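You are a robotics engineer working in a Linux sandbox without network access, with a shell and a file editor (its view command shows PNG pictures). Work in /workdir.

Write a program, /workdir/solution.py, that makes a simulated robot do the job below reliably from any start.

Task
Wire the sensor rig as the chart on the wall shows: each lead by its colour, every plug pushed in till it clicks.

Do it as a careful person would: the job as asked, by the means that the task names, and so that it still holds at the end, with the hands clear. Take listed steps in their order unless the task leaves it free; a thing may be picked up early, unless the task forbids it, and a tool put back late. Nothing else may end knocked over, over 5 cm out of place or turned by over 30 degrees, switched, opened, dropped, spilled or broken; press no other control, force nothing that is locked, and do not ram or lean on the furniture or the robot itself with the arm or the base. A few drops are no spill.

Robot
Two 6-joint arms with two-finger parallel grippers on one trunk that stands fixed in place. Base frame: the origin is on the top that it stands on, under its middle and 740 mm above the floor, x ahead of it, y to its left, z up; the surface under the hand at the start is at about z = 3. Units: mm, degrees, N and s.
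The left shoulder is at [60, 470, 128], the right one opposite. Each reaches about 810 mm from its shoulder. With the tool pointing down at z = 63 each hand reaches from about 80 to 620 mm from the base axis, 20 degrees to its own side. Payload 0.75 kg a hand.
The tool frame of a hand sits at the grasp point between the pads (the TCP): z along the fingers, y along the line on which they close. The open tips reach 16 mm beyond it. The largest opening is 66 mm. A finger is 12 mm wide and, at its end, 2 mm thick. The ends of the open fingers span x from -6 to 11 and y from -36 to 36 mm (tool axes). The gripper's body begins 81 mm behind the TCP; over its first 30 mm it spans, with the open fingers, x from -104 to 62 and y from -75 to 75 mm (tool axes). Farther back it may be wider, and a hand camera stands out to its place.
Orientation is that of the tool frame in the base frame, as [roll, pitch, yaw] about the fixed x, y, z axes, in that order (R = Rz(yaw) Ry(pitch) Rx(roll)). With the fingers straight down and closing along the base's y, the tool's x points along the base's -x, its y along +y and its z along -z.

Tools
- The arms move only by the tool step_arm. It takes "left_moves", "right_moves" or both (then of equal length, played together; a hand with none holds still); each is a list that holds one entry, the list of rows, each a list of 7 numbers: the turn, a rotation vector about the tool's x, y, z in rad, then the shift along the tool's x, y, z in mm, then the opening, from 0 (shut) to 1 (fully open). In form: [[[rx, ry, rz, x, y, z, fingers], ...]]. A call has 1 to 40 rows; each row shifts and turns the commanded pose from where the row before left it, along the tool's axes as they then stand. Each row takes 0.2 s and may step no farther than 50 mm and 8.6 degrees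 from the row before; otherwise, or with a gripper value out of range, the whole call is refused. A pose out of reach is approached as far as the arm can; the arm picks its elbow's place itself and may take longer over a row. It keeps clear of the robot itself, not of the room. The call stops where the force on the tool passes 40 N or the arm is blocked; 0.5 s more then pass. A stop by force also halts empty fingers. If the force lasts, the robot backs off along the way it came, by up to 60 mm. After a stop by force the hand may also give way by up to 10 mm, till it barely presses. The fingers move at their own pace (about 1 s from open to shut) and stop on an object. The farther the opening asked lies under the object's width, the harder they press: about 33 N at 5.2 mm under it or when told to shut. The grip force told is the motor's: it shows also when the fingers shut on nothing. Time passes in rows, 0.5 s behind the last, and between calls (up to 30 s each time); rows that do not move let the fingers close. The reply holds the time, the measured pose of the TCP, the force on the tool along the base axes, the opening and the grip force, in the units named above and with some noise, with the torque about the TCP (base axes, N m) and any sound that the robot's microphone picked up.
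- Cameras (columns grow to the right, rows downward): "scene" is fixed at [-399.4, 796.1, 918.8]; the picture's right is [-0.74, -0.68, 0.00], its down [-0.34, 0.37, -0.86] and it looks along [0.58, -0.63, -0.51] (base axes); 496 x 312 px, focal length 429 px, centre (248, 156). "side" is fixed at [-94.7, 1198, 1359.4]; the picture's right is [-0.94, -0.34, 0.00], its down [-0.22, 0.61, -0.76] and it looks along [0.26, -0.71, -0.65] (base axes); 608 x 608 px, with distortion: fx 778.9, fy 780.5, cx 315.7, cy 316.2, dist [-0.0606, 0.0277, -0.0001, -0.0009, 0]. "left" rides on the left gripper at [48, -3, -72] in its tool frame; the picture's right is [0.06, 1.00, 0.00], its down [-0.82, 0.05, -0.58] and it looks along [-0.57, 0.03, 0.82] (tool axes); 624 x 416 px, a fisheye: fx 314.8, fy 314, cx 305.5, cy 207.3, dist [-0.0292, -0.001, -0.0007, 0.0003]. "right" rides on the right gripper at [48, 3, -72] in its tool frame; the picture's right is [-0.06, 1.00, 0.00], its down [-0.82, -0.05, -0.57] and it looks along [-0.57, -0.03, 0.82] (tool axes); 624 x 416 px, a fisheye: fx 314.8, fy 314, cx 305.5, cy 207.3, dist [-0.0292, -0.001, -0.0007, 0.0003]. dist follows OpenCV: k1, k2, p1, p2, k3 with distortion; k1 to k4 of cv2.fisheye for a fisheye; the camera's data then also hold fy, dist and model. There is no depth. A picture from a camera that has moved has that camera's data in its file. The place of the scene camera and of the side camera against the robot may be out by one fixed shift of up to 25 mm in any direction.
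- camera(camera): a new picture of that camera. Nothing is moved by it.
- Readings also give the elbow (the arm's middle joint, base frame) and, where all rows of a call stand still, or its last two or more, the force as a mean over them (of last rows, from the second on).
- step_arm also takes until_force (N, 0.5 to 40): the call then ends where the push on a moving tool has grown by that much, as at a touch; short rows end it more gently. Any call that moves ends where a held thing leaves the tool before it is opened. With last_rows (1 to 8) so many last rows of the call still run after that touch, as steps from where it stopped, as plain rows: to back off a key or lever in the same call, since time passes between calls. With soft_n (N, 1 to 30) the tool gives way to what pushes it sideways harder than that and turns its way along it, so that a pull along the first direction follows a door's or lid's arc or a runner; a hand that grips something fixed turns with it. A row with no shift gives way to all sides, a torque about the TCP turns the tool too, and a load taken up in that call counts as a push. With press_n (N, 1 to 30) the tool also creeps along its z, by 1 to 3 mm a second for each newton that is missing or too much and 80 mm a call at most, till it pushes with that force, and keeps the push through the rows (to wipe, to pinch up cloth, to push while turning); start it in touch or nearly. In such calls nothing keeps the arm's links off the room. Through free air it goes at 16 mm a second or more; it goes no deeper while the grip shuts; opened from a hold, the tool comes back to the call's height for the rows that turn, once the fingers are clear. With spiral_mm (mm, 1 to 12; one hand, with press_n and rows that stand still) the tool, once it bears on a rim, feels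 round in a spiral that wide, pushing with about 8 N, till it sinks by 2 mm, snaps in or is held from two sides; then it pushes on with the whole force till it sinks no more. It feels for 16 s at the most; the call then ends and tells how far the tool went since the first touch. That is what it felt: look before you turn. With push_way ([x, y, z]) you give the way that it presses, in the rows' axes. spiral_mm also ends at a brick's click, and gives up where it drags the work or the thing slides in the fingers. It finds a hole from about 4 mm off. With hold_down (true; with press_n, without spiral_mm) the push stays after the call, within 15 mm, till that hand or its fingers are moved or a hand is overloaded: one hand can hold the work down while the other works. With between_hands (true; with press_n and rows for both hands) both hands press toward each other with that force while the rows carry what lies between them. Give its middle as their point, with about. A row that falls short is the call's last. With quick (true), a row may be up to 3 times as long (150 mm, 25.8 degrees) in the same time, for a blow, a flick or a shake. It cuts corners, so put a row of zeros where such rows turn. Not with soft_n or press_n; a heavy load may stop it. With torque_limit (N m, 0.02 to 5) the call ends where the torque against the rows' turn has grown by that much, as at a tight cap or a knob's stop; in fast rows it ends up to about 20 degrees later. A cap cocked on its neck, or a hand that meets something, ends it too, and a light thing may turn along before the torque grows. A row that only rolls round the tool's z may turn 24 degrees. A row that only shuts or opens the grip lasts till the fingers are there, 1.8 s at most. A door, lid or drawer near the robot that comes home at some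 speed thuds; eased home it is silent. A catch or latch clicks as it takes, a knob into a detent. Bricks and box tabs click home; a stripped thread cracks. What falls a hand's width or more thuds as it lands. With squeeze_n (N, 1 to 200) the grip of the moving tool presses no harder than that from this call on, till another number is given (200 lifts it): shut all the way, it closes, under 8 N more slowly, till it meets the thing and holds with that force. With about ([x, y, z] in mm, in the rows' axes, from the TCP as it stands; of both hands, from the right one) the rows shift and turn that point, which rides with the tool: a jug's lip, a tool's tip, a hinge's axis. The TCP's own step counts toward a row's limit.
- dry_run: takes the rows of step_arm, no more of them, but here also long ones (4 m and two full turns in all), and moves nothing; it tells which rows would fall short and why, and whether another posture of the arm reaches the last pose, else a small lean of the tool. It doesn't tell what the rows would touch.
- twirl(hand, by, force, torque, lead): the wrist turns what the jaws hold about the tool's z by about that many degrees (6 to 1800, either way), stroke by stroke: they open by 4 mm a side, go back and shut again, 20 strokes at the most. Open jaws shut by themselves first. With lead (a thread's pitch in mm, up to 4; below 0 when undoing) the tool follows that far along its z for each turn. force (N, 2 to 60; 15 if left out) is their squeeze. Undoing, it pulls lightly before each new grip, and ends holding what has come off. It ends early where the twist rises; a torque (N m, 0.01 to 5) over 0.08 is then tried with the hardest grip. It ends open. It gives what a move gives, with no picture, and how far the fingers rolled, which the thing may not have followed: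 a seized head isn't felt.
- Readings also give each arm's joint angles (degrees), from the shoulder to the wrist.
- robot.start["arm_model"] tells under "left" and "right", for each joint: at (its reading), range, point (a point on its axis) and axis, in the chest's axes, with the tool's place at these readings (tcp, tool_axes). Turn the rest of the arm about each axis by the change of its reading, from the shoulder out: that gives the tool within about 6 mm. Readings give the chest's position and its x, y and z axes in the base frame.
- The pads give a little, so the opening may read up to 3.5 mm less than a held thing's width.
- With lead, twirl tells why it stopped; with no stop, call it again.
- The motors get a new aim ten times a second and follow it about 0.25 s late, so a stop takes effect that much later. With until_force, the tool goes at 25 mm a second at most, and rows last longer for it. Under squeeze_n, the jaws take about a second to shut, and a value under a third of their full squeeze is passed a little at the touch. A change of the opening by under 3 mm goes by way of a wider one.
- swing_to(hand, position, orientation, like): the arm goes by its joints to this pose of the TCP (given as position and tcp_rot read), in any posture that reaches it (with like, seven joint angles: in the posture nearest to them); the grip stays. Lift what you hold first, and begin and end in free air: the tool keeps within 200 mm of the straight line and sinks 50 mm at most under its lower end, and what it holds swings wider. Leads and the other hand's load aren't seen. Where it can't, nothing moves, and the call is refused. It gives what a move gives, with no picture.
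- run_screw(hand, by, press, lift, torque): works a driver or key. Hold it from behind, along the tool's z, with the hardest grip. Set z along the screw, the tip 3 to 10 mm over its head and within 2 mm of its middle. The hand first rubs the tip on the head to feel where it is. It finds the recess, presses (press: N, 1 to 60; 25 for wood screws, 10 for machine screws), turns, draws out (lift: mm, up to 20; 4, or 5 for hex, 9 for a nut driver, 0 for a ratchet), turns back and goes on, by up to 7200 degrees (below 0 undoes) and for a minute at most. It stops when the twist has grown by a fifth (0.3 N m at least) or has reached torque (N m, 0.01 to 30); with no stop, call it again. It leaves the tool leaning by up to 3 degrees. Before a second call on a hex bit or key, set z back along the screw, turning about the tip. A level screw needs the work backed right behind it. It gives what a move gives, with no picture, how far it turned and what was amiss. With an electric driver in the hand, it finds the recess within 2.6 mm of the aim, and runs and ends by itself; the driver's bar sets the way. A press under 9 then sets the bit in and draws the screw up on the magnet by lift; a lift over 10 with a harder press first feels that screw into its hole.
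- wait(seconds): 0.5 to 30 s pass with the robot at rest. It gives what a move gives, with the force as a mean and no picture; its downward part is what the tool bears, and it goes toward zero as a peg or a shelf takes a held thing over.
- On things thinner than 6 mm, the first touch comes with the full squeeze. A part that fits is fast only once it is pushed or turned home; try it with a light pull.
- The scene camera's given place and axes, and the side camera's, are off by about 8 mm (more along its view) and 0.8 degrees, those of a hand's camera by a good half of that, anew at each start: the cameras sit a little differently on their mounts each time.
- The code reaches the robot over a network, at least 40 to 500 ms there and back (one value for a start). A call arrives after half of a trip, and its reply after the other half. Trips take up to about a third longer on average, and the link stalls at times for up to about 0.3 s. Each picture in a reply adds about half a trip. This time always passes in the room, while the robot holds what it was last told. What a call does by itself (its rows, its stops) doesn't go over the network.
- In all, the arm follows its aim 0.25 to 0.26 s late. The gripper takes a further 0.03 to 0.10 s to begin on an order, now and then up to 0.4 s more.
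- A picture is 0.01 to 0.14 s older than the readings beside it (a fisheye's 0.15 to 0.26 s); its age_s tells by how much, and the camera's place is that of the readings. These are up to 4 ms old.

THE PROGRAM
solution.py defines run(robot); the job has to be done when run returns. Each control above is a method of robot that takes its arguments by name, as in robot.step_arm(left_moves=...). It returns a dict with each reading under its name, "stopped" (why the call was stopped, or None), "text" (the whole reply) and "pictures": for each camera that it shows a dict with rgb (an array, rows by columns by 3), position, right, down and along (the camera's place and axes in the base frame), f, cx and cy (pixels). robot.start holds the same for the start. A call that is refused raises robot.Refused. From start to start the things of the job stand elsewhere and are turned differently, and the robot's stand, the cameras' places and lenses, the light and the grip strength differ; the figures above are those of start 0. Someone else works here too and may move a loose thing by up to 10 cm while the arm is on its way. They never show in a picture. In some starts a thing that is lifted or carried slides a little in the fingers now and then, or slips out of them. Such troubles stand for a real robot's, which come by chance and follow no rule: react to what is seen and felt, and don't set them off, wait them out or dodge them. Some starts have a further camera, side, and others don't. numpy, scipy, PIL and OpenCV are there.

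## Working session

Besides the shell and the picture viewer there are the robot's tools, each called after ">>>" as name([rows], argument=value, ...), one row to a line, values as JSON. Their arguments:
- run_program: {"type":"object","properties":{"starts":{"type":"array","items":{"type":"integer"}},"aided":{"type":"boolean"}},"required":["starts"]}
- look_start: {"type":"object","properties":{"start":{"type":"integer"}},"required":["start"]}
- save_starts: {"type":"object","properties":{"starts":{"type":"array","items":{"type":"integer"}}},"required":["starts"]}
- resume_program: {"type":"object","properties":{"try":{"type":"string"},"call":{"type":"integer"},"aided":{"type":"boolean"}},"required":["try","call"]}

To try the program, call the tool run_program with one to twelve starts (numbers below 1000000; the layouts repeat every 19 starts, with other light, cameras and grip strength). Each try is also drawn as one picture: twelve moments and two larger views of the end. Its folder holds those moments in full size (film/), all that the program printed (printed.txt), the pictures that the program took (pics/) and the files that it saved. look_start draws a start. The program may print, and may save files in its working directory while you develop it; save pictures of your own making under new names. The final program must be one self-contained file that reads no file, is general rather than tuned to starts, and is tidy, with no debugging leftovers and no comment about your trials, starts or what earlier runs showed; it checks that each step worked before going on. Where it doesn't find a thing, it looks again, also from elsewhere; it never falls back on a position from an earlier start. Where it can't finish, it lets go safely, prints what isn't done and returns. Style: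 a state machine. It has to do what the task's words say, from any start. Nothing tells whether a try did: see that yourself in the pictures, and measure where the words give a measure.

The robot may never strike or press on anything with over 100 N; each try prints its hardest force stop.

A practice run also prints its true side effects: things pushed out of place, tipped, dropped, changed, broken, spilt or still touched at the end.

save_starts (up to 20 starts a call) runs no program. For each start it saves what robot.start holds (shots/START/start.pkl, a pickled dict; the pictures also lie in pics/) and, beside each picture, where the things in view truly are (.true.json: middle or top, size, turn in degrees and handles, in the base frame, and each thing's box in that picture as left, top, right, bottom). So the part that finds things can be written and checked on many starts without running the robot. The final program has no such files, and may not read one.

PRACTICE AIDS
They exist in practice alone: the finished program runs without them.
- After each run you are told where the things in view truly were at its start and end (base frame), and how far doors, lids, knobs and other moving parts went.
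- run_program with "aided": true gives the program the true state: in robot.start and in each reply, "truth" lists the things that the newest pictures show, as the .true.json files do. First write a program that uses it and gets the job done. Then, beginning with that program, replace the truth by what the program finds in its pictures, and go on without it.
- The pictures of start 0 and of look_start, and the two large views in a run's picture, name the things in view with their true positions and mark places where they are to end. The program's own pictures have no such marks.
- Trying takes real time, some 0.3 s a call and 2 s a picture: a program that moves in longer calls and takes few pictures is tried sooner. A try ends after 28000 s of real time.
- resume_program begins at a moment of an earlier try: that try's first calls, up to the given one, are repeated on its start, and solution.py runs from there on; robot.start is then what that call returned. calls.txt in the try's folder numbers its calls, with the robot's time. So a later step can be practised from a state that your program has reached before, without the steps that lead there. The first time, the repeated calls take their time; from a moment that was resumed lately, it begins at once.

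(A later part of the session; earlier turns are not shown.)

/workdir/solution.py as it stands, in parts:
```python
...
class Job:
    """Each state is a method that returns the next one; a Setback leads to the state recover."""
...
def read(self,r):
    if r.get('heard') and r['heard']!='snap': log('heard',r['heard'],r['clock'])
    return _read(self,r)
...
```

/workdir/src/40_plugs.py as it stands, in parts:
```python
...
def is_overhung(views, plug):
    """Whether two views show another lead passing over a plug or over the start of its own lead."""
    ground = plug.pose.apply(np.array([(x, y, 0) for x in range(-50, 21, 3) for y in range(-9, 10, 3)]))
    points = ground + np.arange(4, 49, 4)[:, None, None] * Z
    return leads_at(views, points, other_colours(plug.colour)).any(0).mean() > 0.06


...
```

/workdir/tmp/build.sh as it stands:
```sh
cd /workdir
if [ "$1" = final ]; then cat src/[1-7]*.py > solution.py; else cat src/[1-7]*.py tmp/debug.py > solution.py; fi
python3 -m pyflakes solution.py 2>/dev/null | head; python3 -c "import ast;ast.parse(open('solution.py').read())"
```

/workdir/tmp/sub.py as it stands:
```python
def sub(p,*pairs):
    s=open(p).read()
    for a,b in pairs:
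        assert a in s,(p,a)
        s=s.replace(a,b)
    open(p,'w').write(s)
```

```bash
cd /workdir && cat src/60*.py
```

```text
# ---------------------------------------------------------------- planning

PITCH = 32 * DEG
GRASP_GAP = 26.0
PINCH_GAP = 32.0
CARRY_Z = 76.0


def hand_points():
    """Points on the fingers, the gripper's body and its two cameras, in the tool frame."""
    sections = ((16.5, -2.5, 7.7, 1.5), (-10, -7, 14, 9.5), (-38, -12, 21, 35), (-70, -17, 28, 42))
    fingers = [(x, sign * (0.5 * GRASP_GAP + y), z) for z, far, near, thickness in sections
               for x in (far, near) for y in (0, thickness) for sign in (-1, 1)]
    blocks = (((-30, 30), (-75, -25, 25, 75), (-81, -140)), ((-104, -60), (-25, 25), (-81, -130)),
              ((35, 62), (-15, 15), (-60, -95)))
    return np.array(fingers + [point for block in blocks for point in itertools.product(*block)], float)


HAND_POINTS = hand_points()


def collides(tool, filled):
    """Whether the hand would touch the bench, the rig, the tools beside it, the wall or a plug that is in."""
    x, y, z = tool.apply(HAND_POINTS).T
    hit = (z < MAT_Z + 10) & (HAND_POINTS[:, 2] < -20) | (x > WALL_X - 15)
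    hit |= (np.abs(y) < RIG_EDGE) & (x > -4) & (z < 102)
    hit |= (y > RIG_EDGE + 65) & (z < np.where(x < -200, 130, 45))
    hit |= (np.abs(np.abs(y) - 195) < 80) & (x > 12) & (z < 176)
    for socket in filled:
        hit |= (x > -48) & (np.hypot(y - SOCKETS[socket, 1], z - SOCKETS[socket, 2]) < 11)
    return bool(hit.any())


def can_come_down(tool, filled):
    """Whether the hand gets there from above, without turning its back on the rig."""
    return tool.R[1, 1] > np.cos(110 * DEG) and not any(collides(tool.shifted(h * Z), filled) for h in range(0, 61, 12))


def centred(hold):
    """The hold once the closing fingers have brought the round plug to their middle plane."""
    ahead, left = unit(hold.R[:, 0] * (X + Z)), np.sign(hold.R[1, 1]) * Y
    return Pose(hold.p * (X + Z), np.column_stack([ahead, left, np.cross(ahead, left)]))


def make_hold(pitch, roll=0.0, backward=False, along=GRIP_AT, depth=6.0):
    """A plug's pose in the tool frame, with the fingertips reaching depth mm past its axis."""
    R = attitude(0, pitch)
    tip = np.array([-5, 0, 0.45 * GRASP_GAP * abs(np.sin(roll)) - depth])
    tool = Pose(along * X, turn(np.pi * backward * Z) @ turn(roll * X)) @ Pose(tip - R @ TIP_NEAR, R)
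    return tool.inverse()


def grasp_pose(plug_pose, hold):
    """The tool's pose for a hold, kept off the mat."""
    tool = plug_pose @ hold.inverse()
    lowest = tool.apply(HAND_POINTS)[:, 2].min()
    return tool.shifted(max(0, MAT_Z + 1.2 - lowest) * Z)


def plug_at_socket(socket, distance, R):
    """A plug's pose with its nose that far in front of a socket."""
    return Pose(SOCKETS[socket] - distance * X - NOSE_REACH * R[:, 0], R)


def plan_insertion(arm, hold, socket, filled):
    """The cost and the plug's axes for the best way to push it in with this hold."""
    best = np.inf, None
    for roll in sorted(range(-35, 36, 7), key=abs):
        cost = abs(roll) / 14
        if cost >= best[0]:
            break
        R = turn(roll * DEG * X)
        tool = plug_at_socket(socket, SEATED_RIM - NOSE_REACH, R) @ hold.inverse()
        if tool.R[0, 0] < 0 and not collides(tool, filled):
            best = min(best, (cost + arm.strain(tool), R), key=lambda option: option[0])
    return best


@dataclass
class Grasp:
    arm: Arm
    pitch: float
    roll: float
    backward: bool
    cost: float

    def hold(self, **options):
        return make_hold(self.pitch, self.roll, self.backward, **options)


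RELAY_COST = 12.0


def plan_grasp(arms, plug, socket, filled):
    """The best way to take a plug: one that serves to push it in, else one to lay it down anew."""
    options = [Grasp(arm, pitch * DEG, roll * DEG, backward,
                     abs(pitch - PITCH / DEG) / 6 + abs(roll) / 4 + 8 * (not arm.calibrated) + RELAY_COST * backward)
               for arm in arms for pitch in (32, 27, 22, 37, 42, 10, 0, -15) for roll in (0, -7, 7, -14, 14)
               for backward in (False, True)]
    best = None
    for grasp in sorted(options, key=lambda option: option.cost):
        if best and grasp.cost >= best.cost:
            break
        tool = grasp_pose(plug.pose, grasp.hold())
        if not can_come_down(tool, filled):
            continue
        grasp.cost += grasp.arm.strain(tool)
        if np.isfinite(grasp.cost) and not grasp.backward:
            grasp.cost += min(RELAY_COST, plan_insertion(grasp.arm, centred(grasp.hold()), socket, filled)[0])
        if grasp.cost < (best.cost if best else np.inf):
            best = grasp
    return best


def clutter(view, plug_pose):
    """The share of the ground right beside a plug on which leads show."""
    points = np.array([[(GRIP_AT + x, y, -4.5) for x in range(-8, 9, 2)] for y in (-19, -16, -13, -10, 10, 13, 16, 19)])
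    return float(leads_at([view], plug_pose.apply(points)).mean())


def backward_of(tool):
    """The level direction in which the hand backs away from its fingertips."""
    return np.cross(Z, unit(tool.R[:, 1] * (X + Y)))


def plan_side_view(arm, tool, filled, side):
    """A pose high over a grasp and to one side of it, so that the heights of plug and leads show."""
    back = backward_of(tool)
    for aside in (45 * side, -45 * side, 0):
        pose = Pose(tool.p + 110 * Z + 25 * back + aside * np.cross(Z, back), attitude(heading(-back), 8 * DEG))
        if not collides(pose, filled) and arm.strain(pose) < 1:
            return pose
    return tool.shifted(95 * Z)


def ways_in(grasp, plug, views, filled):
    """Ways to get the fingers round a plug, those on which no lead lies under the fingertips first.

    A way is the tool's pose at the plug, the fingers' gap, and how far behind that pose they come down.
    """
    ways = []
    for along, gap, back in itertools.product((0, 5, -3), (GRASP_GAP, 22), (0, 12, 24, 36, 48)):
        tool = grasp_pose(plug.pose, grasp.hold(along=GRIP_AT + along))
        landing = tool.shifted(back * backward_of(tool))
        if not can_come_down(landing, filled):
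            continue
        tips = landing.apply(np.array([(x, sign * y, TIP_NEAR[2]) for x in (-5, -1, 3, 7, 11) for sign in (-1, 1)
                                       for y in np.linspace(10.5, 0.5 * gap + 3, 3)]))
        heights = np.arange(0, 51, 5.0)
        blocked = leads_at(views, tips + heights[:, None, None] * Z, unseen=True).mean(1) @ np.where(heights > 5, 1, 0.3)
        ways.append((blocked + back / 300 + 0.1 * (back > 0) + abs(along) / 60 + 0.05 * (gap < GRASP_GAP), (tool, gap, back)))
    return [way for _, way in sorted(ways, key=lambda option: option[0])]


def plan_pull(arms, plug, views, filled):
    """An arm, a pose for pinching the plug's lead clear of the others, and the shift that draws the plug there."""
    column = np.array([[(x, y, z) for x in range(-12, 13, 4) for y in range(-20, 21, 4)] for z in range(5, 56, 5)])
    options = []
    for place in trace_lead(views, plug):
        ground = Pose(place.p * (X + Y), place.R)
        shift = (place.p - plug.point(GRIP_AT)) * (X + Y) - max(0, place.p[0] + 80) * X
        crossed = [leads_at(views, ground.apply(column) + share * shift, other_colours(plug.colour)).mean()
                   for share in (0, 0.33, 0.67, 1)]
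        if crossed[0] > 0.005:
            continue
        after = Plug(plug.colour, plug.pose.shifted(shift))
        cost = 20 * sum(crossed) + 2 * is_overhung(views, after) + abs(np.linalg.norm(shift) - 60) / 40
        options += [(cost + abs(pitch - 10) / 40 + 8 * (not arm.calibrated), arm, place, pitch, backward, shift)
                    for arm in arms for pitch in (10, 30, -10) for backward in (False, True)]
    for _, arm, place, pitch, backward, shift in sorted(options, key=lambda option: option[0]):
        tool = grasp_pose(place, make_hold(pitch * DEG, backward=backward, along=0, depth=10))
        if all(can_come_down(pose, filled) and np.isfinite(arm.strain(pose)) for pose in (tool, tool.shifted(shift))):
            return arm, tool, shift
    raise Setback("there is no room to take the plug or its lead")


def lead_course(ends):
    """Points along the likely course of a lead between two plugs' poses, seen from above."""
    (a, b), (back_a, back_b) = [end.apply(-PLUG_TAIL * X)[:2] for end in ends], [-end.R[:2, 0] for end in ends]
    t, pull = np.linspace(0, 1, 61)[:, None], np.arange(40, 300, 10.0)[:, None, None]
    courses = ((1 - t) ** 3 * a + 3 * (1 - t) ** 2 * t * (a + pull * back_a)
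               + 3 * (1 - t) * t ** 2 * (b + pull * back_b) + t ** 3 * b)
    lengths = np.linalg.norm(np.diff(courses, axis=1), axis=2).sum(1)
    return courses[np.abs(lengths - LEAD_LENGTH).argmin()]


def order_tasks(plugs, wiring, filled, crossings):
    """Rates each plug and socket as the next task, by how far leads will be in the way from then on.

    A lead under a loose one should wait, or it carries that one off.
    """
    @functools.cache
    def hanging(colour, moved):
        """The course of a lead that has an end in a socket, and how much each point of it hinders."""
        sockets = [s for s in (*filled, *dict(moved).values()) if wiring[s] == colour]
        ends = [Pose(SOCKETS[s] - SEATED_RIM * X, np.eye(3)) for s in sockets]
        ends += [plug.pose for n, plug in enumerate(plugs) if plug.colour == colour and n not in dict(moved)]
        course = lead_course(ends[:2] if len(ends) > 1 else [ends[0], ends[0].shifted(-100 * X)])
        course = course if len(sockets) == 2 else course[:45]
        return course, 4 + 8 * np.exp(-((course[:, 0] + 40) / 60) ** 2)

    @functools.cache
    def hindrance(colour, moved, n, socket):
        if not moved and all(wiring[s] != colour for s in filled):
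            return 0.0
        course, weight = hanging(colour, moved)
        at_plug, at_socket = [np.max(weight * np.exp(-np.sum((course - place[:2]) ** 2, axis=1) / 32 ** 2))
                              for place in (plugs[n].point(GRIP_AT - 8), SOCKETS[socket] - 65 * X)]
        return at_plug + 0.5 * at_socket * (colour != plugs[n].colour)

    @functools.cache
    def travel(n, socket):
        """Long ways cost, and so does twisting the lead over itself."""
        plug, y = plugs[n], SOCKETS[socket, 1]
        twisted = any((mate.pose.p[1] - plug.pose.p[1]) * (SOCKETS[s, 1] - y) < 0 for mate in plugs for s in wiring
                      if mate.colour == wiring[s] == plug.colour and s not in filled)
        return ((plug.pose.p[1] - y) / 200) ** 2 + 1.5 * twisted

    def costs(done):
        moved = {colour: frozenset(task for task in done if wiring[task[1]] == colour) for colour in HUES}
        ends_in = Counter(wiring[s] for s in (*filled, *dict(done).values()))
        half_done = {colour for colour in HUES if ends_in[colour] == 1}
        buried = {lower for lower, upper in crossings if ends_in[upper] < 2}
        return {(n, socket): sum(hindrance(colour, moved[colour], n, socket) for colour in HUES) + 9 * (plug.colour in buried)
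                + travel(n, socket) + 0.7 * len(half_done - {plug.colour}) + rest(done | {(n, socket)})
                for n, plug in enumerate(plugs) if n not in dict(done) for socket in wiring
                if wiring[socket] == plug.colour and socket not in filled and socket not in dict(done).values()}

    @functools.cache
    def rest(done):
        return min(costs(done).values(), default=0.0)

    return [(cost, plugs[n], socket) for (n, socket), cost in costs(frozenset()).items()]


def plan_lay_down(arm, hold, socket, filled, views):
    """A free place on the mat where the held plug can be laid so that it is easy to take again."""
    now = arm.pose @ hold
    options = []
    for x, y, yaw in itertools.product((-90, -120, -150), range(-220, 221, 20), range(-90, 91, 30)):
        pose = Pose(np.array([x, y, LYING_Z]), turn(yaw * DEG * Z))
        around = np.array([[(u, v, -4.5) for u in range(-35, 21, 5)] for v in range(-21, 22, 3)])
        crowding = max(leads_at([view], pose.apply(around)).mean() for view in views)
        under_lead = any(abs(y - SOCKETS[s, 1]) < 25 for s in filled)
        distance = np.linalg.norm(pose.p - now.p) + 0.5 * abs(y - SOCKETS[socket, 1])
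        options.append((30 * crowding + 2 * under_lead + abs(yaw) / 20 + distance / 80 + 3 * (y > 190), pose))
    for _, pose in sorted(options, key=lambda option: option[0]):
        tool = grasp_pose(pose, hold)
        if can_come_down(tool, filled) and np.isfinite(arm.strain(tool)):
            return tool
    return None
```

```bash
cd /workdir && cat src/70*.py tmp/debug.py
```

```text
# ---------------------------------------------------------------- the job

def viewpoints(*rows):
    return [Pose(np.array(row[:3], float), attitude(row[3] * DEG, row[4] * DEG)) for row in rows]


# Poses of the hand as x, y, z, yaw and pitch; those for searching and parking are in the base frame.
SEARCH_VIEWS = viewpoints((290, -200, 240, 0, 38), (250, -120, 260, 0, 42), (290, -300, 240, 0, 38),
                          (340, -200, 220, 0, 30), (280, -20, 260, 10, 38))
PARKING = dict(zip(("right", "left"), viewpoints((300, -420, 260, 0, 0), (300, 360, 260, 0, 0))))
CALIBRATION_VIEWS = {
    "right": viewpoints((-190, 0, 230, 0, 5), (-170, -120, 150, 20, 25), (-90, -20, 100, 0, 32), (-110, 110, 130, 10, 32)),
    "left": viewpoints((-190, 190, 210, -25, 30), (-190, 220, 190, -20, 12), (-110, 250, 130, -20, 30), (-90, 200, 105, 0, 32))}
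CHART_VIEWS = viewpoints((-235, 20, 245, 0, 43), (-200, -40, 260, 0, 48), (-200, 70, 260, 0, 48), (-270, 20, 270, 0, 45),
                         (-170, 0, 200, 0, 38))
OVERVIEWS = viewpoints((-215, 95, 215, 0, 14), (-215, -95, 215, 0, 12), (-290, -120, 200, 0, 8), (-290, 100, 200, 0, 8),
                       (-150, 170, 160, 10, 20), (-210, 220, 220, 20, 15), (-140, 0, 160, 0, 15),
                       (-150, -170, 160, -10, 20), (-230, -240, 220, -20, 5))
INSPECTION_VIEWS = viewpoints((-95, 200, 135, 0, 24), (-90, 45, 135, 0, 20), (-90, -45, 135, 0, 20), (-90, -195, 135, 0, 20),
                              (-110, -150, 150, 0, 28), (-110, 0, 150, 0, 28), (-110, 160, 150, 10, 28))
SOCKET_NAMES = ("the far left device", "the near left device", "hub port 1", "hub port 2", "hub port 3", "hub port 4",
                "the near right device", "the far right device")
MOST_SETBACKS = 25


class Job:
    """Each state is a method that returns the next one; a Setback leads to the state recover."""

    def __init__(self, robot):
        self.calibration = Calibration(robot.start)
        self.arms = [Arm(robot, side, self.calibration) for side in ("right", "left")]
        self.wiring = {}
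        self.filled, self.loose, self.pulled = set(), set(), set()
        self.draped = False
        self.tried = []
        self.setbacks = self.retries = self.misses = 0
        self.overviews, self.close_views = [], []
        self.pressed = Counter()
        self.plug = self.socket = self.grasp = self.hold = self.axes = None
        self.bias = np.zeros(3)

    def run(self):
        state = self.find_rig
        while state:
            try:
                state = state()
            except Setback as setback:
                print(f"{state.__name__}: {setback}")
                self.setbacks += 1
                if state == self.give_up:
                    break
                if state == self.recover:
                    self.hold = None
                state = self.recover if self.setbacks < MOST_SETBACKS else self.give_up
        left_open = [name for socket, name in enumerate(SOCKET_NAMES) if socket not in self.filled - self.loose]
        print("Not plugged in: " + ", ".join(left_open) if left_open else "The rig is wired as the chart shows.")

    # ---- helpers

    def rise(self):
        pose = self.arm.pose
        if pose.p[2] < 130:
            self.arm.move(pose.shifted((140 - pose.p[2]) * Z - 15 * X))

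    def park(self, arm):
        arm.opening = 1.0
        arm.move(self.calibration.base @ PARKING[arm.side])

    def take_turn(self, arm):
        if arm is not self.arm:
            self.rise()
            self.park(self.arm)
            self.arm = arm
        if not arm.calibrated:
            self.calibrate([])

    def look_from(self, pose, match=0):
        """A picture from a pose, or from as near it as the arm reaches with ease."""
        arm = self.arm
        inward = unit((self.calibration.base.apply(arm.chain.points[0]) - pose.p) * (X + Y))
        nearer = (pose.shifted(distance * inward) for distance in range(0, 100, 8))
        self.rise()
        arm.opening = 1.0
        arm.move(next((option for option in nearer if arm.strain(option) < 0.7), pose))
        return arm.look(self.filled, match)

    def calibrate(self, views):
        """Learns how the arm and its camera differ from their readings."""
        arm = self.arm
        for pose in CALIBRATION_VIEWS[arm.side]:
            views.append(self.look_from(pose, match=0 if self.filled else 3))
            if not arm.calibrated and len(views) >= 3:
                mount = measure_mount(views, self.calibration.mounts[arm.side])
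                if mount:
                    self.calibration.add_mount(arm.side, *mount)
                    arm.calibrated = True
        arm.calibrated &= sum(view.located for view in views) >= 3
        if not arm.calibrated:
            raise Setback(f"the {arm.side} arm could not be calibrated")

    def look_for_plugs(self, wanted):
        """Looks from one place after another till all wanted plugs are seen well, else adds doubtful ones."""
        plugs, self.overviews = [], []
        for pose in OVERVIEWS:
            view = self.look_from(pose)
            self.overviews.append(view)
            for plug in find_plugs(view, wanted, self.filled):
                plug.clutter = clutter(view, plug.pose)
                plugs = distinct(plugs + [plug])
            missing = wanted - Counter(plug.colour for plug in plugs if plug.merit > SURE)
            if not missing and (len(wanted) == 1 or len(self.overviews) >= 4):
                break
        return [plug for plug in plugs if plug.merit > SURE or missing[plug.colour]]

    def doubt(self, plug):
        return 12 * plug.clutter + 4 * self.attempts(plug) + 3 * (plug.merit < SURE)

    def attempts(self, plug):
        return sum(colour == plug.colour and np.linalg.norm(place - plug.pose.p) < 30 for colour, place in self.tried)

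    def choose(self, plug, socket):
        self.plug, self.socket, self.hold, self.misses = plug, socket, None, 0
        self.grasp = plan_grasp(self.arms, plug, socket, self.filled - {socket})
        return self.grasp is not None

    def follow(self, view):
        """Measures the chosen plug anew in a close view; tells whether it shows there."""
        self.close_views.append(view)
        plug = follow_plug(view, self.plug, self.filled)
        self.plug = plug or self.plug
        return plug is not None

    def measure_hold(self):
        """Finds the plug in the fingers; gives how far the picture puts its nose from the readings."""
        arm = self.arm
        if not arm.holding:
            raise Setback("the plug has left the fingers")
        view = arm.look(self.filled, hold=self.hold)
        plug = find_held(view, self.plug.colour, self.hold)
        if plug:
            self.hold = view.tool.inverse() @ plug.pose
        else:
            self.misses += 1
        self.draped = is_draped(view, self.plug.colour, view.tool @ self.hold)
        return (view.tool @ self.hold).apply(NOSE_REACH * X) - self.nose()

    def nose(self):
        return (self.arm.pose @ self.hold).apply(NOSE_REACH * X)

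    def draw_clear(self):
        """Draws the held plug back from the rig and lifts it."""
        pose, nose = self.arm.pose, self.nose()
        back = pose.shifted(-max(0, nose[0] + 52) * X)
        if nose[2] < 30:
            back = back.shifted(10 * Z)
        self.arm.move(back, back.shifted(max(0, CARRY_Z - (back @ self.hold).p[2]) * Z), stride=15)

    def lower(self, tool, back=0):
        """Comes down to a pose, or so far behind it and then slides up to it."""
        arm, backward = self.arm, backward_of(tool)
        landing = tool.shifted(back * backward)
        arm.move(landing.shifted(45 * Z), landing.shifted(26 * Z), stride=8)
        for height, gain in ((20, 1), (14, 0.6), (8, 0.5), (3.5, 0.5)):
            arm.edge(landing.shifted(height * Z), gain)
        for distance in range(back - 6, -1, -6):
            arm.edge(tool.shifted(distance * backward + 3 * Z))
        arm.edge(tool)

    def grip(self):
        self.arm.set_gap(0)
        if not self.arm.holding:
            raise Setback(f"the fingers closed to {self.arm.gap} mm, which is not a plug's width")
        self.hold = centred(self.arm.pose.inverse() @ self.plug.pose)

    # ---- states

    def find_rig(self):
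        right, left = self.arms
        self.calibration.assume_rig(*RIG_GUESS)
        if self.calibration.base.inverse().apply(left.pose.p)[1] < 300:
            self.park(left)
        for pose in SEARCH_VIEWS:
            view = self.look_from(self.calibration.base @ pose, match=6)
            if view.located:
                self.calibrate([view])
                return self.read_chart
        raise Setback("the rig was not found")

    def read_chart(self):
        chart = Chart()
        for pose in CHART_VIEWS:
            view = self.look_from(pose)
            if view.located:
                chart.add(view)
            self.wiring = chart.wiring()
            if self.wiring:
                return self.survey
        raise Setback("the chart could not be read")

    def survey(self):
        """Looks over the loose plugs and chooses the next one, its socket and its grasp."""
        if self.setbacks >= MOST_SETBACKS:
            return self.give_up
        self.take_turn(self.arms[0])
        wanted = Counter(colour for socket, colour in self.wiring.items() if socket not in self.filled)
        if not wanted or any(arm.popped for arm in self.arms):
            return self.inspect
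        plugs = self.look_for_plugs(wanted)
        crossings = set().union(*(find_crossings(view, wanted) for view in self.overviews))
        tasks = order_tasks(plugs, self.wiring, self.filled, crossings)
        if not tasks:
            return self.inspect
        _, plug, socket = min(tasks, key=lambda task: task[0] + self.doubt(task[1]))
        self.retries = self.attempts(plug)
        self.tried.append((plug.colour, plug.pose.p))
        return self.approach if self.choose(plug, socket) else self.pull_out

    def pull_out(self):
        """Draws a plug that is hemmed in into the open by its lead."""
        self.pulled.add(self.plug.colour)
        over = Pose(self.plug.point(-PLUG_TAIL) + (-75, 0, 135), attitude(0, 15 * DEG))
        self.take_turn(min(self.arms, key=lambda arm: arm.strain(over) + 2 * (not arm.calibrated)))
        self.close_views = []
        for aside in (40, -40):
            self.follow(self.look_from(over.shifted(aside * Y)))
        arm, tool, shift = plan_pull(self.arms, self.plug, self.close_views, self.filled)
        self.take_turn(arm)
        arm.opening = PINCH_GAP / FULL_GAP
        arm.move(tool.shifted(80 * Z))
        self.lower(tool)
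        arm.set_gap(0)
        if not 1.2 < arm.gap < 6:
            raise Setback(f"the fingers closed to {arm.gap} mm, which is not a lead's width")
        arm.move(arm.pose.shifted(shift + 4 * Z), stride=6)
        self.setbacks += 1
        return self.let_go

    def approach(self):
        """Hovers over the plug, makes sure that it still lies there and measures it closely."""
        arm = self.grasp.arm
        self.take_turn(arm)
        self.close_views = []
        arm.opening = GRASP_GAP / FULL_GAP
        arm.move(plan_side_view(arm, grasp_pose(self.plug.pose, self.grasp.hold()), self.filled, (-1) ** self.retries))
        self.follow(arm.look(self.filled))
        if not self.choose(self.plug, self.socket) or self.grasp.arm is not arm:
            raise Setback("the plug cannot be taken as it lies")
        tool = grasp_pose(self.plug.pose, self.grasp.hold())
        arm.move(tool.shifted(70 * Z), tool.shifted(46 * Z))
        if not self.follow(arm.look(self.filled)) and self.retries < 2:
            raise Setback("the plug is not where it was seen")
        hemmed_in = self.retries >= 2 or is_overhung(self.close_views, self.plug)
        return self.pull_out if hemmed_in and self.plug.colour not in self.pulled else self.take

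    def take(self):
        """Closes the fingers on the plug and lifts it, going in and out under any lead that crosses it."""
        arm, plug = self.arm, self.plug
        self.pulled.discard(plug.colour)
        ways = ways_in(self.grasp, plug, self.close_views, self.filled)
        if not ways:
            raise Setback("there is no room for the fingers")
        tool, gap, back = ways[self.retries // 2 * 3 % len(ways)]
        arm.opening = gap / FULL_GAP
        self.lower(tool, back)
        self.grip()
        if back:
            arm.move(arm.pose.shifted((back + 20) * backward_of(tool) + 8 * Z), stride=10)
        self.draw_clear()
        self.measure_hold()
        return self.line_up

    def line_up(self):
        """Brings the plug's nose to the mouth of the socket."""
        arm = self.arm
        _, self.axes = plan_insertion(arm, self.hold, self.socket, self.filled)
        if self.axes is None or self.draped or self.misses >= 4:
            return self.lay_down
        self.bias = np.zeros(3)
        over = self.goal(58)
        arm.move(over.shifted((CARRY_Z - SOCKETS[self.socket, 2]) * Z), self.goal(45))
        arm.move(self.goal(33).shifted(-2 * Z), stride=5)
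        arm.edge(self.goal(29).shifted(-2 * Z), 1)
        for distance in (25, 24, 23):
            arm.edge(self.goal(distance).shifted(-2 * Z))
            if self.entry()[2] < 1.5:
                break
        before = self.nose()
        self.bias = self.measure_hold()
        if self.draped or np.linalg.norm(self.nose() - before) > 3 or np.linalg.norm(self.bias) > 1.5:
            self.misses += 1
            self.draw_clear()
            return self.line_up
        for distance in (19, 15, 11, 8, 5, 3):
            arm.edge(self.goal(distance))
        for distance in (2.5, 2, 1.5):
            if np.linalg.norm(self.entry()[1:]) > 1:
                arm.edge(self.goal(distance))
        return self.push

    def goal(self, distance):
        return (plug_at_socket(self.socket, distance, self.axes) @ self.hold.inverse()).shifted(-self.bias)

    def entry(self):
        """Where the nose is from the socket's mouth."""
        return self.nose() + self.bias - SOCKETS[self.socket]

    def push(self):
        """Pushes harder and harder along the socket's axis till the plug clicks."""
        arm = self.arm
        arm.clicked = False
        with contextlib.suppress(Setback):
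            arm.edge(self.goal(0))
            arm.edge(self.goal(-2.5), 0.3)
            for force in np.arange(3, 34, 2.5):
                depth = self.entry()[0]
                if arm.clicked or arm.force[0] < -33 or force > 8 and depth < 1.5:
                    break
                arm.lean(force * X, 0.4 * arm.pose.step_to(self.goal(-depth)))
        arm.relax()
        if arm.clicked:
            return self.release
        print(f"push: no click with the nose {self.entry()[0]:.0f} mm in")
        self.misses += 1
        self.draw_clear()
        self.measure_hold()
        return self.line_up

    def release(self):
        self.filled.add(self.socket)
        self.hold = None
        self.arm.set_gap(GRASP_GAP)
        self.arm.move(self.arm.pose.shifted(45 * self.axes[:, 2] - 10 * X), stride=20)
        return self.survey

    def lay_down(self):
        """Lays the held plug on the mat, to take it anew."""
        tool = plan_lay_down(self.arm, self.hold, self.socket, self.filled, self.overviews)
        if tool is None:
            raise Setback("there is no place to lay the plug down")
        self.arm.move(tool.shifted((CARRY_Z - LYING_Z) * Z))
        self.lower(tool)
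        self.hold = None
        self.setbacks += 1
        return self.let_go

    def inspect(self):
        """Checks in close pictures which sockets have their plug, and whether it is all the way in."""
        for arm in self.arms:
            arm.popped = False
        seen = defaultdict(list)
        for pose in INSPECTION_VIEWS:
            near = [socket for socket in self.wiring if abs(SOCKETS[socket, 1] - pose.p[1]) < 100]
            if all(any(plug.fit > 0.85 for plug in seen[socket]) for socket in near):
                continue
            view = self.look_from(pose)
            for socket in near:
                plug = find_in_socket(view, self.wiring[socket], socket)
                seen[socket] += [plug] if plug else []
        before, self.filled = self.filled, {socket for socket in seen if seen[socket]}
        proud = {socket: np.average([-SEATED_RIM - plug.pose.p[0] for plug in seen[socket]],
                                    weights=[(plug.fit - 0.5) ** 2 for plug in seen[socket]]) for socket in self.filled}
        self.loose = {socket for socket in proud if proud[socket] > (1.2 if self.pressed[socket] < 2 else 2.5)}
        for socket in sorted(self.loose, key=lambda socket: self.pressed[socket]):
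            plug = Plug(self.wiring[socket], Pose(SOCKETS[socket] - (SEATED_RIM + proud[socket]) * X, np.eye(3)))
            if self.pressed[socket] < 4 and self.choose(plug, socket):
                return self.press_home
        if len(self.filled) == len(self.wiring):
            return self.finish
        if self.filled == before:
            raise Setback("a plug was not found")
        return self.survey

    def press_home(self):
        """Takes hold of a plug that stands proud of its socket and pushes it all the way in."""
        arm = self.grasp.arm
        self.take_turn(arm)
        self.pressed[self.socket] += 1
        tool = grasp_pose(self.plug.pose, self.grasp.hold())
        arm.opening = GRASP_GAP / FULL_GAP
        arm.move(tool.shifted(70 * Z), tool.shifted(46 * Z))
        arm.look(self.filled)
        self.lower(tool)
        self.grip()
        self.hold = None
        with contextlib.suppress(Setback):
            for force in np.arange(5, 21, 3.0):
                arm.lean(force * X, np.zeros(6))
        arm.relax()
        self.axes = turn(self.grasp.roll * X)
        return self.release

    def recover(self):
        """Gets the hand free, keeping a plug that it holds well."""
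        arm = self.arm
        arm.relax()
        arm.send([], 4)
        if arm.holding and self.hold is not None:
            self.misses += 1
            self.draw_clear()
            return self.line_up if self.misses < 6 else self.let_go
        return self.let_go

    def let_go(self):
        arm = self.arm
        if arm.holding and self.hold is not None:
            height = (arm.pose @ self.hold).p[2] - LYING_Z
            self.hold = None
            arm.move(arm.pose.shifted(-(height - 4) * Z), stride=12)
        if arm.opening == 0:
            arm.set_gap(GRASP_GAP)
        self.rise()
        return self.survey if self.wiring else self.find_rig

    def finish(self):
        self.rise()
        self.park(self.arm)

    def give_up(self):
        self.arm.relax()
        self.let_go()
        self.finish()


def run(robot):
    Job(robot).run()


import pickle,time,builtins
np.set_printoptions(precision=1,suppress=True,linewidth=200)
LOG=open('log.txt','w')
def log(*a): builtins.print(*a,file=LOG,flush=True)
def print(*a): log('!!',*a);builtins.print(*a)
REC=[];JOB=[]
def _wrap(name):
    f=getattr(Job,name)
    def g(self):
        JOB[:]=[self]
        try: return f(self)
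        finally:
            a=self.arm;x=''
            if name=='survey' and not self.grasp and self.plug: x=f'{self.plug.colour} {self.plug.pose.p} h0 -> {self.socket} none no grasp'
            if name=='survey' and self.grasp and self.socket not in self.filled: G=self.grasp;x=f'{self.plug.colour} {self.plug.pose.p} h{heading(self.plug.pose.R[:,0])/DEG:.0f} -> {self.socket} {G.arm.side} p{G.pitch/DEG:.0f} r{G.roll/DEG:.0f} b{G.backward:d} c{G.cost:.1f}'
            if name=='approach': x=f'{self.plug.pose.p} tilt {self.plug.pose.R[2,0]/DEG:.0f} fit {self.plug.fit:.2f} clutter {self.plug.clutter:.2f}'
            if name=='take': x=f'gap {a.gap} hold {self.hold and self.hold.p}'
            if name in('line_up','push') and self.hold is not None and getattr(self,'axes',None) is not None: x=f'entry {self.entry()} bias {self.bias} hold {self.hold.p} pitch {np.arcsin(a.pose.R[0,2])/DEG:.0f} roll {np.arcsin(self.axes[2,1])/DEG:.0f} F {getattr(a,"peak",0):.0f}'
            if name=='push': log('#trace',' '.join('%.0f,%.1f,%.1f'%tuple(e) for e in TR));TR.clear()
            if name=='read_chart': x=str(self.wiring)
            if name=='find_rig': x=str([r['located'] for r in REC])+str(self.calibration.x[:3])
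            if name not in('release',): log(f'{a.reply["clock"]:.0f}s pic{len(REC)}',name,x)
    g.__name__=name
    setattr(Job,name,g)
for n in 'find_rig read_chart survey pull_out approach take line_up push release lay_down press_home inspect recover let_go give_up'.split(): _wrap(n)
_pp=plan_pull
def plan_pull(arms,plug,views,filled):
    r=_pp(arms,plug,views,filled);log('# pull',r[0].side,r[1].p.round(),r[2].round());return r
_ot=order_tasks
def order_tasks(plugs,wiring,filled,crossings):
    if crossings: log('#',' '.join(sorted(a[0]+'<'+b[0] for a,b in crossings)))
    return _ot(plugs,wiring,filled,crossings)
_lower=Job.lower
def lower(self,tool,back=0):
    _lower(self,tool,back);e=tool.R.T@(self.arm.pose.p-tool.p)
    if back or np.abs(e).max()>2.5: log('# back',back,'gap',round(self.arm.opening*66),'err',e)
Job.lower=lower
_edge=Arm.edge;TR=[]
def edge(self,goal,gain=.5):
    _edge(self,goal,gain);j=JOB[0]
    if j.hold is not None and j.axes is not None and abs(j.entry()[0])<32 and abs(j.entry()[2])<9: TR.append(j.entry())
Arm.edge=edge
_lean=Arm.lean
def lean(self,force,steer):
    if force.any(): self.peak=force[0]
    return _lean(self,force,steer)
Arm.lean=lean
_read=Arm._read
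def read(self,r):
    if r.get('heard') and r['heard']!='snap': log('heard',r['heard'],r['clock'])
    return _read(self,r)
Arm._read=read
_fis=find_in_socket
def find_in_socket(view,colour,socket):
    p=_fis(view,colour,socket);log('  in socket',socket,p and (np.round(p.pose.p[0]+SEATED_RIM,1).item(),round(float(p.fit),2)));return p
_look=Arm.look
def look(self,filled=(),match=0,hold=None):
    cam=self.robot.camera
    class Spy:
        def camera(s,**k):
            s.r=cam(**k);return s.r
    robot=self.robot;self.robot=spy=Spy()
    try: v=_look(self,filled,match,hold)
    finally: self.robot=robot
    REC.append(dict(pic=spy.r['pictures'][self.side],truth=spy.r.get('truth'),side=self.side,q=self.q,gap=self.gap,filled=tuple(filled),match=match,pose=(v.pose.p,v.pose.R),tool=(v.tool.p,v.tool.R),located=v.located,hold=hold and (hold.p,hold.R)))
    return v
Arm.look=look
def run(robot):
    try: Job(robot).run()
    finally:
        for r in REC: r['pic']={k:x for k,x in r['pic'].items() if k!='rgb'}
        pickle.dump(REC,open('rec.pkl','wb'))
```

```bash
cd /workdir && python3 - <<'E'
exec(open('tmp/sub.py').read())
sub('src/40_plugs.py',(".any(0).mean() > 0.06",".any(0).mean() > 0.2"))
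E
bash tmp/build.sh && cat >> solution.py <<'E'

_ap=Job.approach
CNT=[0]
def approach(self):
    r=_ap(self)
    if r==self.take and self.plug.colour not in self.pulled and CNT[0]<4:
        CNT[0]+=1;return self.pull_out
    return r
Job.approach=approach
E
cat tmp/s.py tmp/p.sh
```

```text
# condensed log view: s.py run...
import sys,glob,re
for r in sys.argv[1:]:
  for d in sorted(glob.glob(f'runs/{r}_*')):
    out=[];L=open(d+'/log.txt').read().splitlines();line=''
    for l in L:
        w=l.split()
        if l.startswith('#trace'): continue
        if l.startswith('!!') or l.startswith('heard') or l.startswith('#'): line+=' <'+l.lstrip('! ')[:70]+'>';continue
        if l.startswith('  in socket'): line+=f' {w[2]}:{w[3].strip("(,")}';continue
        if len(w)<3: continue
        n=w[2]
        if n=='survey':
            out.append(line);m=re.search(r'survey (\w+) \[(.*?)\] (h\S+) -> (\d) (\w+) (.*)',l)
            line=f'{w[1]} '+(f'{m[1][0]}({",".join(str(round(float(x))) for x in m[2].split()[:2])}) {m[3]}>{m[4]} {m[5][0]} {m[6].replace("p32 r0 b0 ","")}' if m else 'survey')
        elif n=='approach': line+=' f'+w[-3]
        elif n=='take': line+=f' g{w[4]}'
        elif n in('line_up','push'):
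            m=re.search(r'entry \[(.*?)\].* F (\d+)',l);line+=(f' P[{" ".join(m[1].split())}]F{m[2]}' if n=='push' else (lambda e:f' L{e}' if max(abs(e[1]),abs(e[2]))>1.2 else '')([float(x) for x in m[1].split()])) if m else ' '+n
        elif n in('find_rig','read_chart'): line+=f' {n} {w[1]}'
        else: line+=' '+n
    out.append(line);print('==',d);print('\n'.join(out))
# usage: p.sh run ncols idx...   (1-based 'pic' numbers of the log)
r=$1;n=$2;shift;shift;F=()
for i in "$@"; do F+=($(ls runs/${r}*/pics/*.png | grep -v '/000_' | sed -n ${i}p)); done
python3 tmp/m.py tmp/a.png $n "${F[@]}"
```

>>> run_program(starts=[45,26])

```text
start 45: the program ran to its end; ended at 773 s after 528 calls; force stops 0; side effects: none; picture: runs/023_start45/film.png
truly, at the start (base frame, mm): yellow lead middle [182.0, -163.0, 6.0]; yellow plug middle [297.0, -111.0, 11.0], turned -85.0 degrees; yellow plug middle [304.0, -194.0, 11.0], turned -85.0 degrees; blue lead middle [242.0, 29.0, 6.0]; blue plug middle [368.0, 43.0, 11.0], turned -103.0 degrees; blue plug middle [349.0, -39.0, 11.0], turned -103.0 degrees; orange lead middle [274.0, -342.0, 8.0]; orange plug middle [396.0, -376.0, 11.0], turned -122.0 degrees; orange plug middle [350.0, -443.0, 11.0], turned -125.0 degrees; green lead middle [302.0, -265.0, 6.0]; green plug middle [392.0, -176.0, 11.0], turned -65.0 degrees; green plug middle [428.0, -252.0, 11.0], turned -65.0 degrees; black loupe middle [210.0, 410.0, 20.0], turned -90.0 degrees; red caddy middle [400.0, 290.0, 15.0], turned -90.0 degrees; orange oilstone middle [200.0, 338.0, 13.0], turned 0.0 degrees; marking blue tin middle [210.0, 255.0, 16.0], turned -90.0 degrees
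truly, at the end (base frame, mm): yellow lead middle [355.0, -70.0, 34.0]; yellow plug middle [461.0, 39.0, 54.0], turned -88.0 degrees; yellow plug middle [460.0, -178.0, 54.0], turned -90.0 degrees; blue lead middle [346.0, -86.0, 29.0]; blue plug middle [461.0, -50.0, 53.0], turned -90.0 degrees; blue plug middle [461.0, -132.0, 53.0], turned -90.0 degrees; orange lead middle [344.0, -311.0, 31.0]; orange plug middle [460.0, -268.0, 53.0], turned -89.0 degrees; orange plug middle [461.0, -350.0, 54.0], turned -91.0 degrees; green lead middle [354.0, -332.0, 34.0]; green plug middle [461.0, -223.0, 54.0], turned -89.0 degrees; green plug middle [461.0, -440.0, 54.0], turned -90.0 degrees; black loupe middle [210.0, 410.0, 20.0], turned -90.0 degrees; red caddy middle [400.0, 290.0, 15.0], turned -90.0 degrees; orange oilstone middle [200.0, 338.0, 13.0], turned 0.0 degrees; marking blue tin middle [210.0, 255.0, 16.0], turned -90.0 degrees
The rig is wired as the chart shows.

start 26: the program ran to its end; ended at 733 s after 521 calls; force stops 0; side effects: none; picture: runs/023_start26/film.png
truly, at the start (base frame, mm): yellow lead middle [182.0, -163.0, 6.0]; yellow plug middle [297.0, -111.0, 11.0], turned -85.0 degrees; yellow plug middle [304.0, -194.0, 11.0], turned -85.0 degrees; blue lead middle [242.0, 29.0, 6.0]; blue plug middle [368.0, 43.0, 11.0], turned -103.0 degrees; blue plug middle [349.0, -39.0, 11.0], turned -103.0 degrees; orange lead middle [274.0, -342.0, 8.0]; orange plug middle [397.0, -375.0, 11.0], turned -122.0 degrees; orange plug middle [350.0, -443.0, 11.0], turned -125.0 degrees; green lead middle [302.0, -265.0, 6.0]; green plug middle [392.0, -176.0, 11.0], turned -65.0 degrees; green plug middle [428.0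, -252.0, 11.0], turned -65.0 degrees; black loupe middle [210.0, 410.0, 20.0], turned -90.0 degrees; red caddy middle [400.0, 290.0, 15.0], turned -90.0 degrees; orange oilstone middle [200.0, 338.0, 13.0], turned 0.0 degrees; marking blue tin middle [210.0, 255.0, 16.0], turned -90.0 degrees
truly, at the end (base frame, mm): yellow lead middle [355.0, -69.0, 32.0]; yellow plug middle [461.0, 40.0, 52.0], turned -90.0 degrees; yellow plug middle [461.0, -178.0, 53.0], turned -89.0 degrees; blue lead middle [345.0, -86.0, 28.0]; blue plug middle [461.0, -50.0, 52.0], turned -90.0 degrees; blue plug middle [461.0, -132.0, 53.0], turned -90.0 degrees; orange lead middle [345.0, -312.0, 30.0]; orange plug middle [461.0, -268.0, 53.0], turned -89.0 degrees; orange plug middle [460.0, -350.0, 53.0], turned -89.0 degrees; green lead middle [354.0, -332.0, 34.0]; green plug middle [461.0, -223.0, 53.0], turned -89.0 degrees; green plug middle [461.0, -440.0, 54.0], turned -90.0 degrees; black loupe middle [210.0, 410.0, 20.0], turned -90.0 degrees; red caddy middle [400.0, 290.0, 15.0], turned -90.0 degrees; orange oilstone middle [200.0, 338.0, 13.0], turned 0.0 degrees; marking blue tin middle [210.0, 255.0, 16.0], turned -90.0 degrees
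The rig is wired as the chart shows.
```

```bash
cd /workdir && python3 tmp/s.py 023
```

```text
== runs/023_start26
 find_rig pic5 read_chart pic6 <# g<o>
pic10 o(-77,-178) h-32>5 r c0.0 f0.89 <# pull right [-122. -150.   22.] [-33.  21.   0.]> pull_out let_go <# g<o>
pic18 o(-106,-162) h-33>5 r c0.0 f0.96 g14.0 P[9.1 -0.4 1.6]F18 <# g<o>
pic26 o(-125,-248) h-36>6 r c0.0 f0.83 <# pull right [-181. -201.   22.] [-45.  38.  -0.]> pull_out let_go <# g<o y<o>
pic34 o(-178,-224) h-55>6 r c0.0 f0.94 g13.1 P[9.1 -0. 2.8]F23
pic42 b(-123,160) h-13>2 r c0.0 f0.96 <# pull right [-194.  176.   22.] [-57.  13.  -0.]> pull_out let_go
pic50 b(-180,168) h-16>2 r c0.0 f0.96 g14.2 P[9.7 -0.1 1.6]F18 <# y<b>
pic58 b(-104,245) h28>1 r c0.0 f0.94 <# pull right [-165.  204.   22.] [-48. -33.  -0.]> pull_out let_go <# y<b>
pic66 b(-157,222) h50>1 r c0.0 f0.94 g12.8 P[9.1 0. 0.2]F16
pic74 y(-175,90) h5>0 r c1.0 f0.91 g13.2 P[9.7 -0.4 -0.2]F16
pic82 g(-44,-51) h25>7 r p42 r0 b0 c4.6 f0.80 <# pull right [-129.  -89.   22.] [-71. -33.  -0.]> pull_out let_go
pic90 g(-106,-87) h24>7 r p27 r0 b0 c1.0 f0.96 g14.2 P[10.6 0.1 3.9]F20
pic98 g(-82,28) h50>4 r c0.6 f0.94 g13.1 P[9.3 -0.6 1.7]F20
pic103 y(-160,13) h-45>3 r c0.0 f0.96 g13.8 P[9. -0.6 2.]F18
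pic107 survey 1:0.2 0:-0.0 2:-0.1 4:-0.1 3:-0.2 4:-0.1 3:None 5:-0.1 7:0.3 6:-0.5 inspect <The rig is wired as the chart shows.>
== runs/023_start45
 find_rig pic5 read_chart pic6 <# g<o>
pic10 o(-77,-179) h-32>5 r c0.0 f0.96 <# pull right [-122. -150.   22.] [-33.  21.   0.]> pull_out let_go <# g<o>
pic18 o(-107,-160) h-33>5 r c0.0 f0.94 g14.0 P[8.5 -0.3 2.6]F18 <# g<o>
pic26 o(-125,-248) h-35>6 r c0.0 f0.94 <# pull right [-182. -202.   22.] [-45.  38.  -0.]> pull_out let_go <# g<o>
pic34 o(-179,-227) h-59>6 r c0.0 f0.94 g12.9 P[10.7 -0. 1.9]F28
pic42 b(-123,160) h-13>2 r c0.0 f0.96 <# pull right [-195.  176.   22.] [-57.  13.  -0.]> pull_out let_go
pic50 b(-179,168) h-14>2 r c0.0 f0.96 g13.7 P[9.6 -0.9 0.9]F18 <# y<b>
pic58 b(-111,248) h37>1 r c0.0 f0.94 <# pull right [-167.  200.   22.] [-44. -39.  -0.]> pull_out let_go <# y<b>
pic66 b(-159,216) h48>1 r c0.0 f0.96 g13.1 P[10.4 -0.2 -0.1]F18
pic74 y(-174,91) h4>0 r c1.0 f0.89 g13.0 L[-1.6, 0.5, -2.2] P[9.4 -1.3 1.7]F18
pic82 g(-44,-51) h23>7 r p42 r0 b0 c4.5 f0.79 <# pull right [-129.  -90.   22.] [-71. -33.  -0.]> pull_out let_go
pic90 g(-106,-85) h25>7 r p27 r0 b0 c1.1 f0.96 g13.8 P[10. 0.5 4.]F23
pic98 g(-82,29) h49>4 r c0.6 f0.94 g12.9 P[9.7 0.2 1.9]F23
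pic103 y(-161,14) h-43>3 r c0.0 f0.96 g13.5 P[9.4 -0.5 1.6]F18
pic107 survey 1:1.1 0:0.4 2:-0.0 4:0.6 3:-0.5 4:0.1 3:None 5:-0.4 7:0.3 6:0.1 inspect <The rig is wired as the chart shows.>
```

```bash
cd /workdir && bash tmp/build.sh && cp -r src tmp/src_v23
```

```text
(no output)
```

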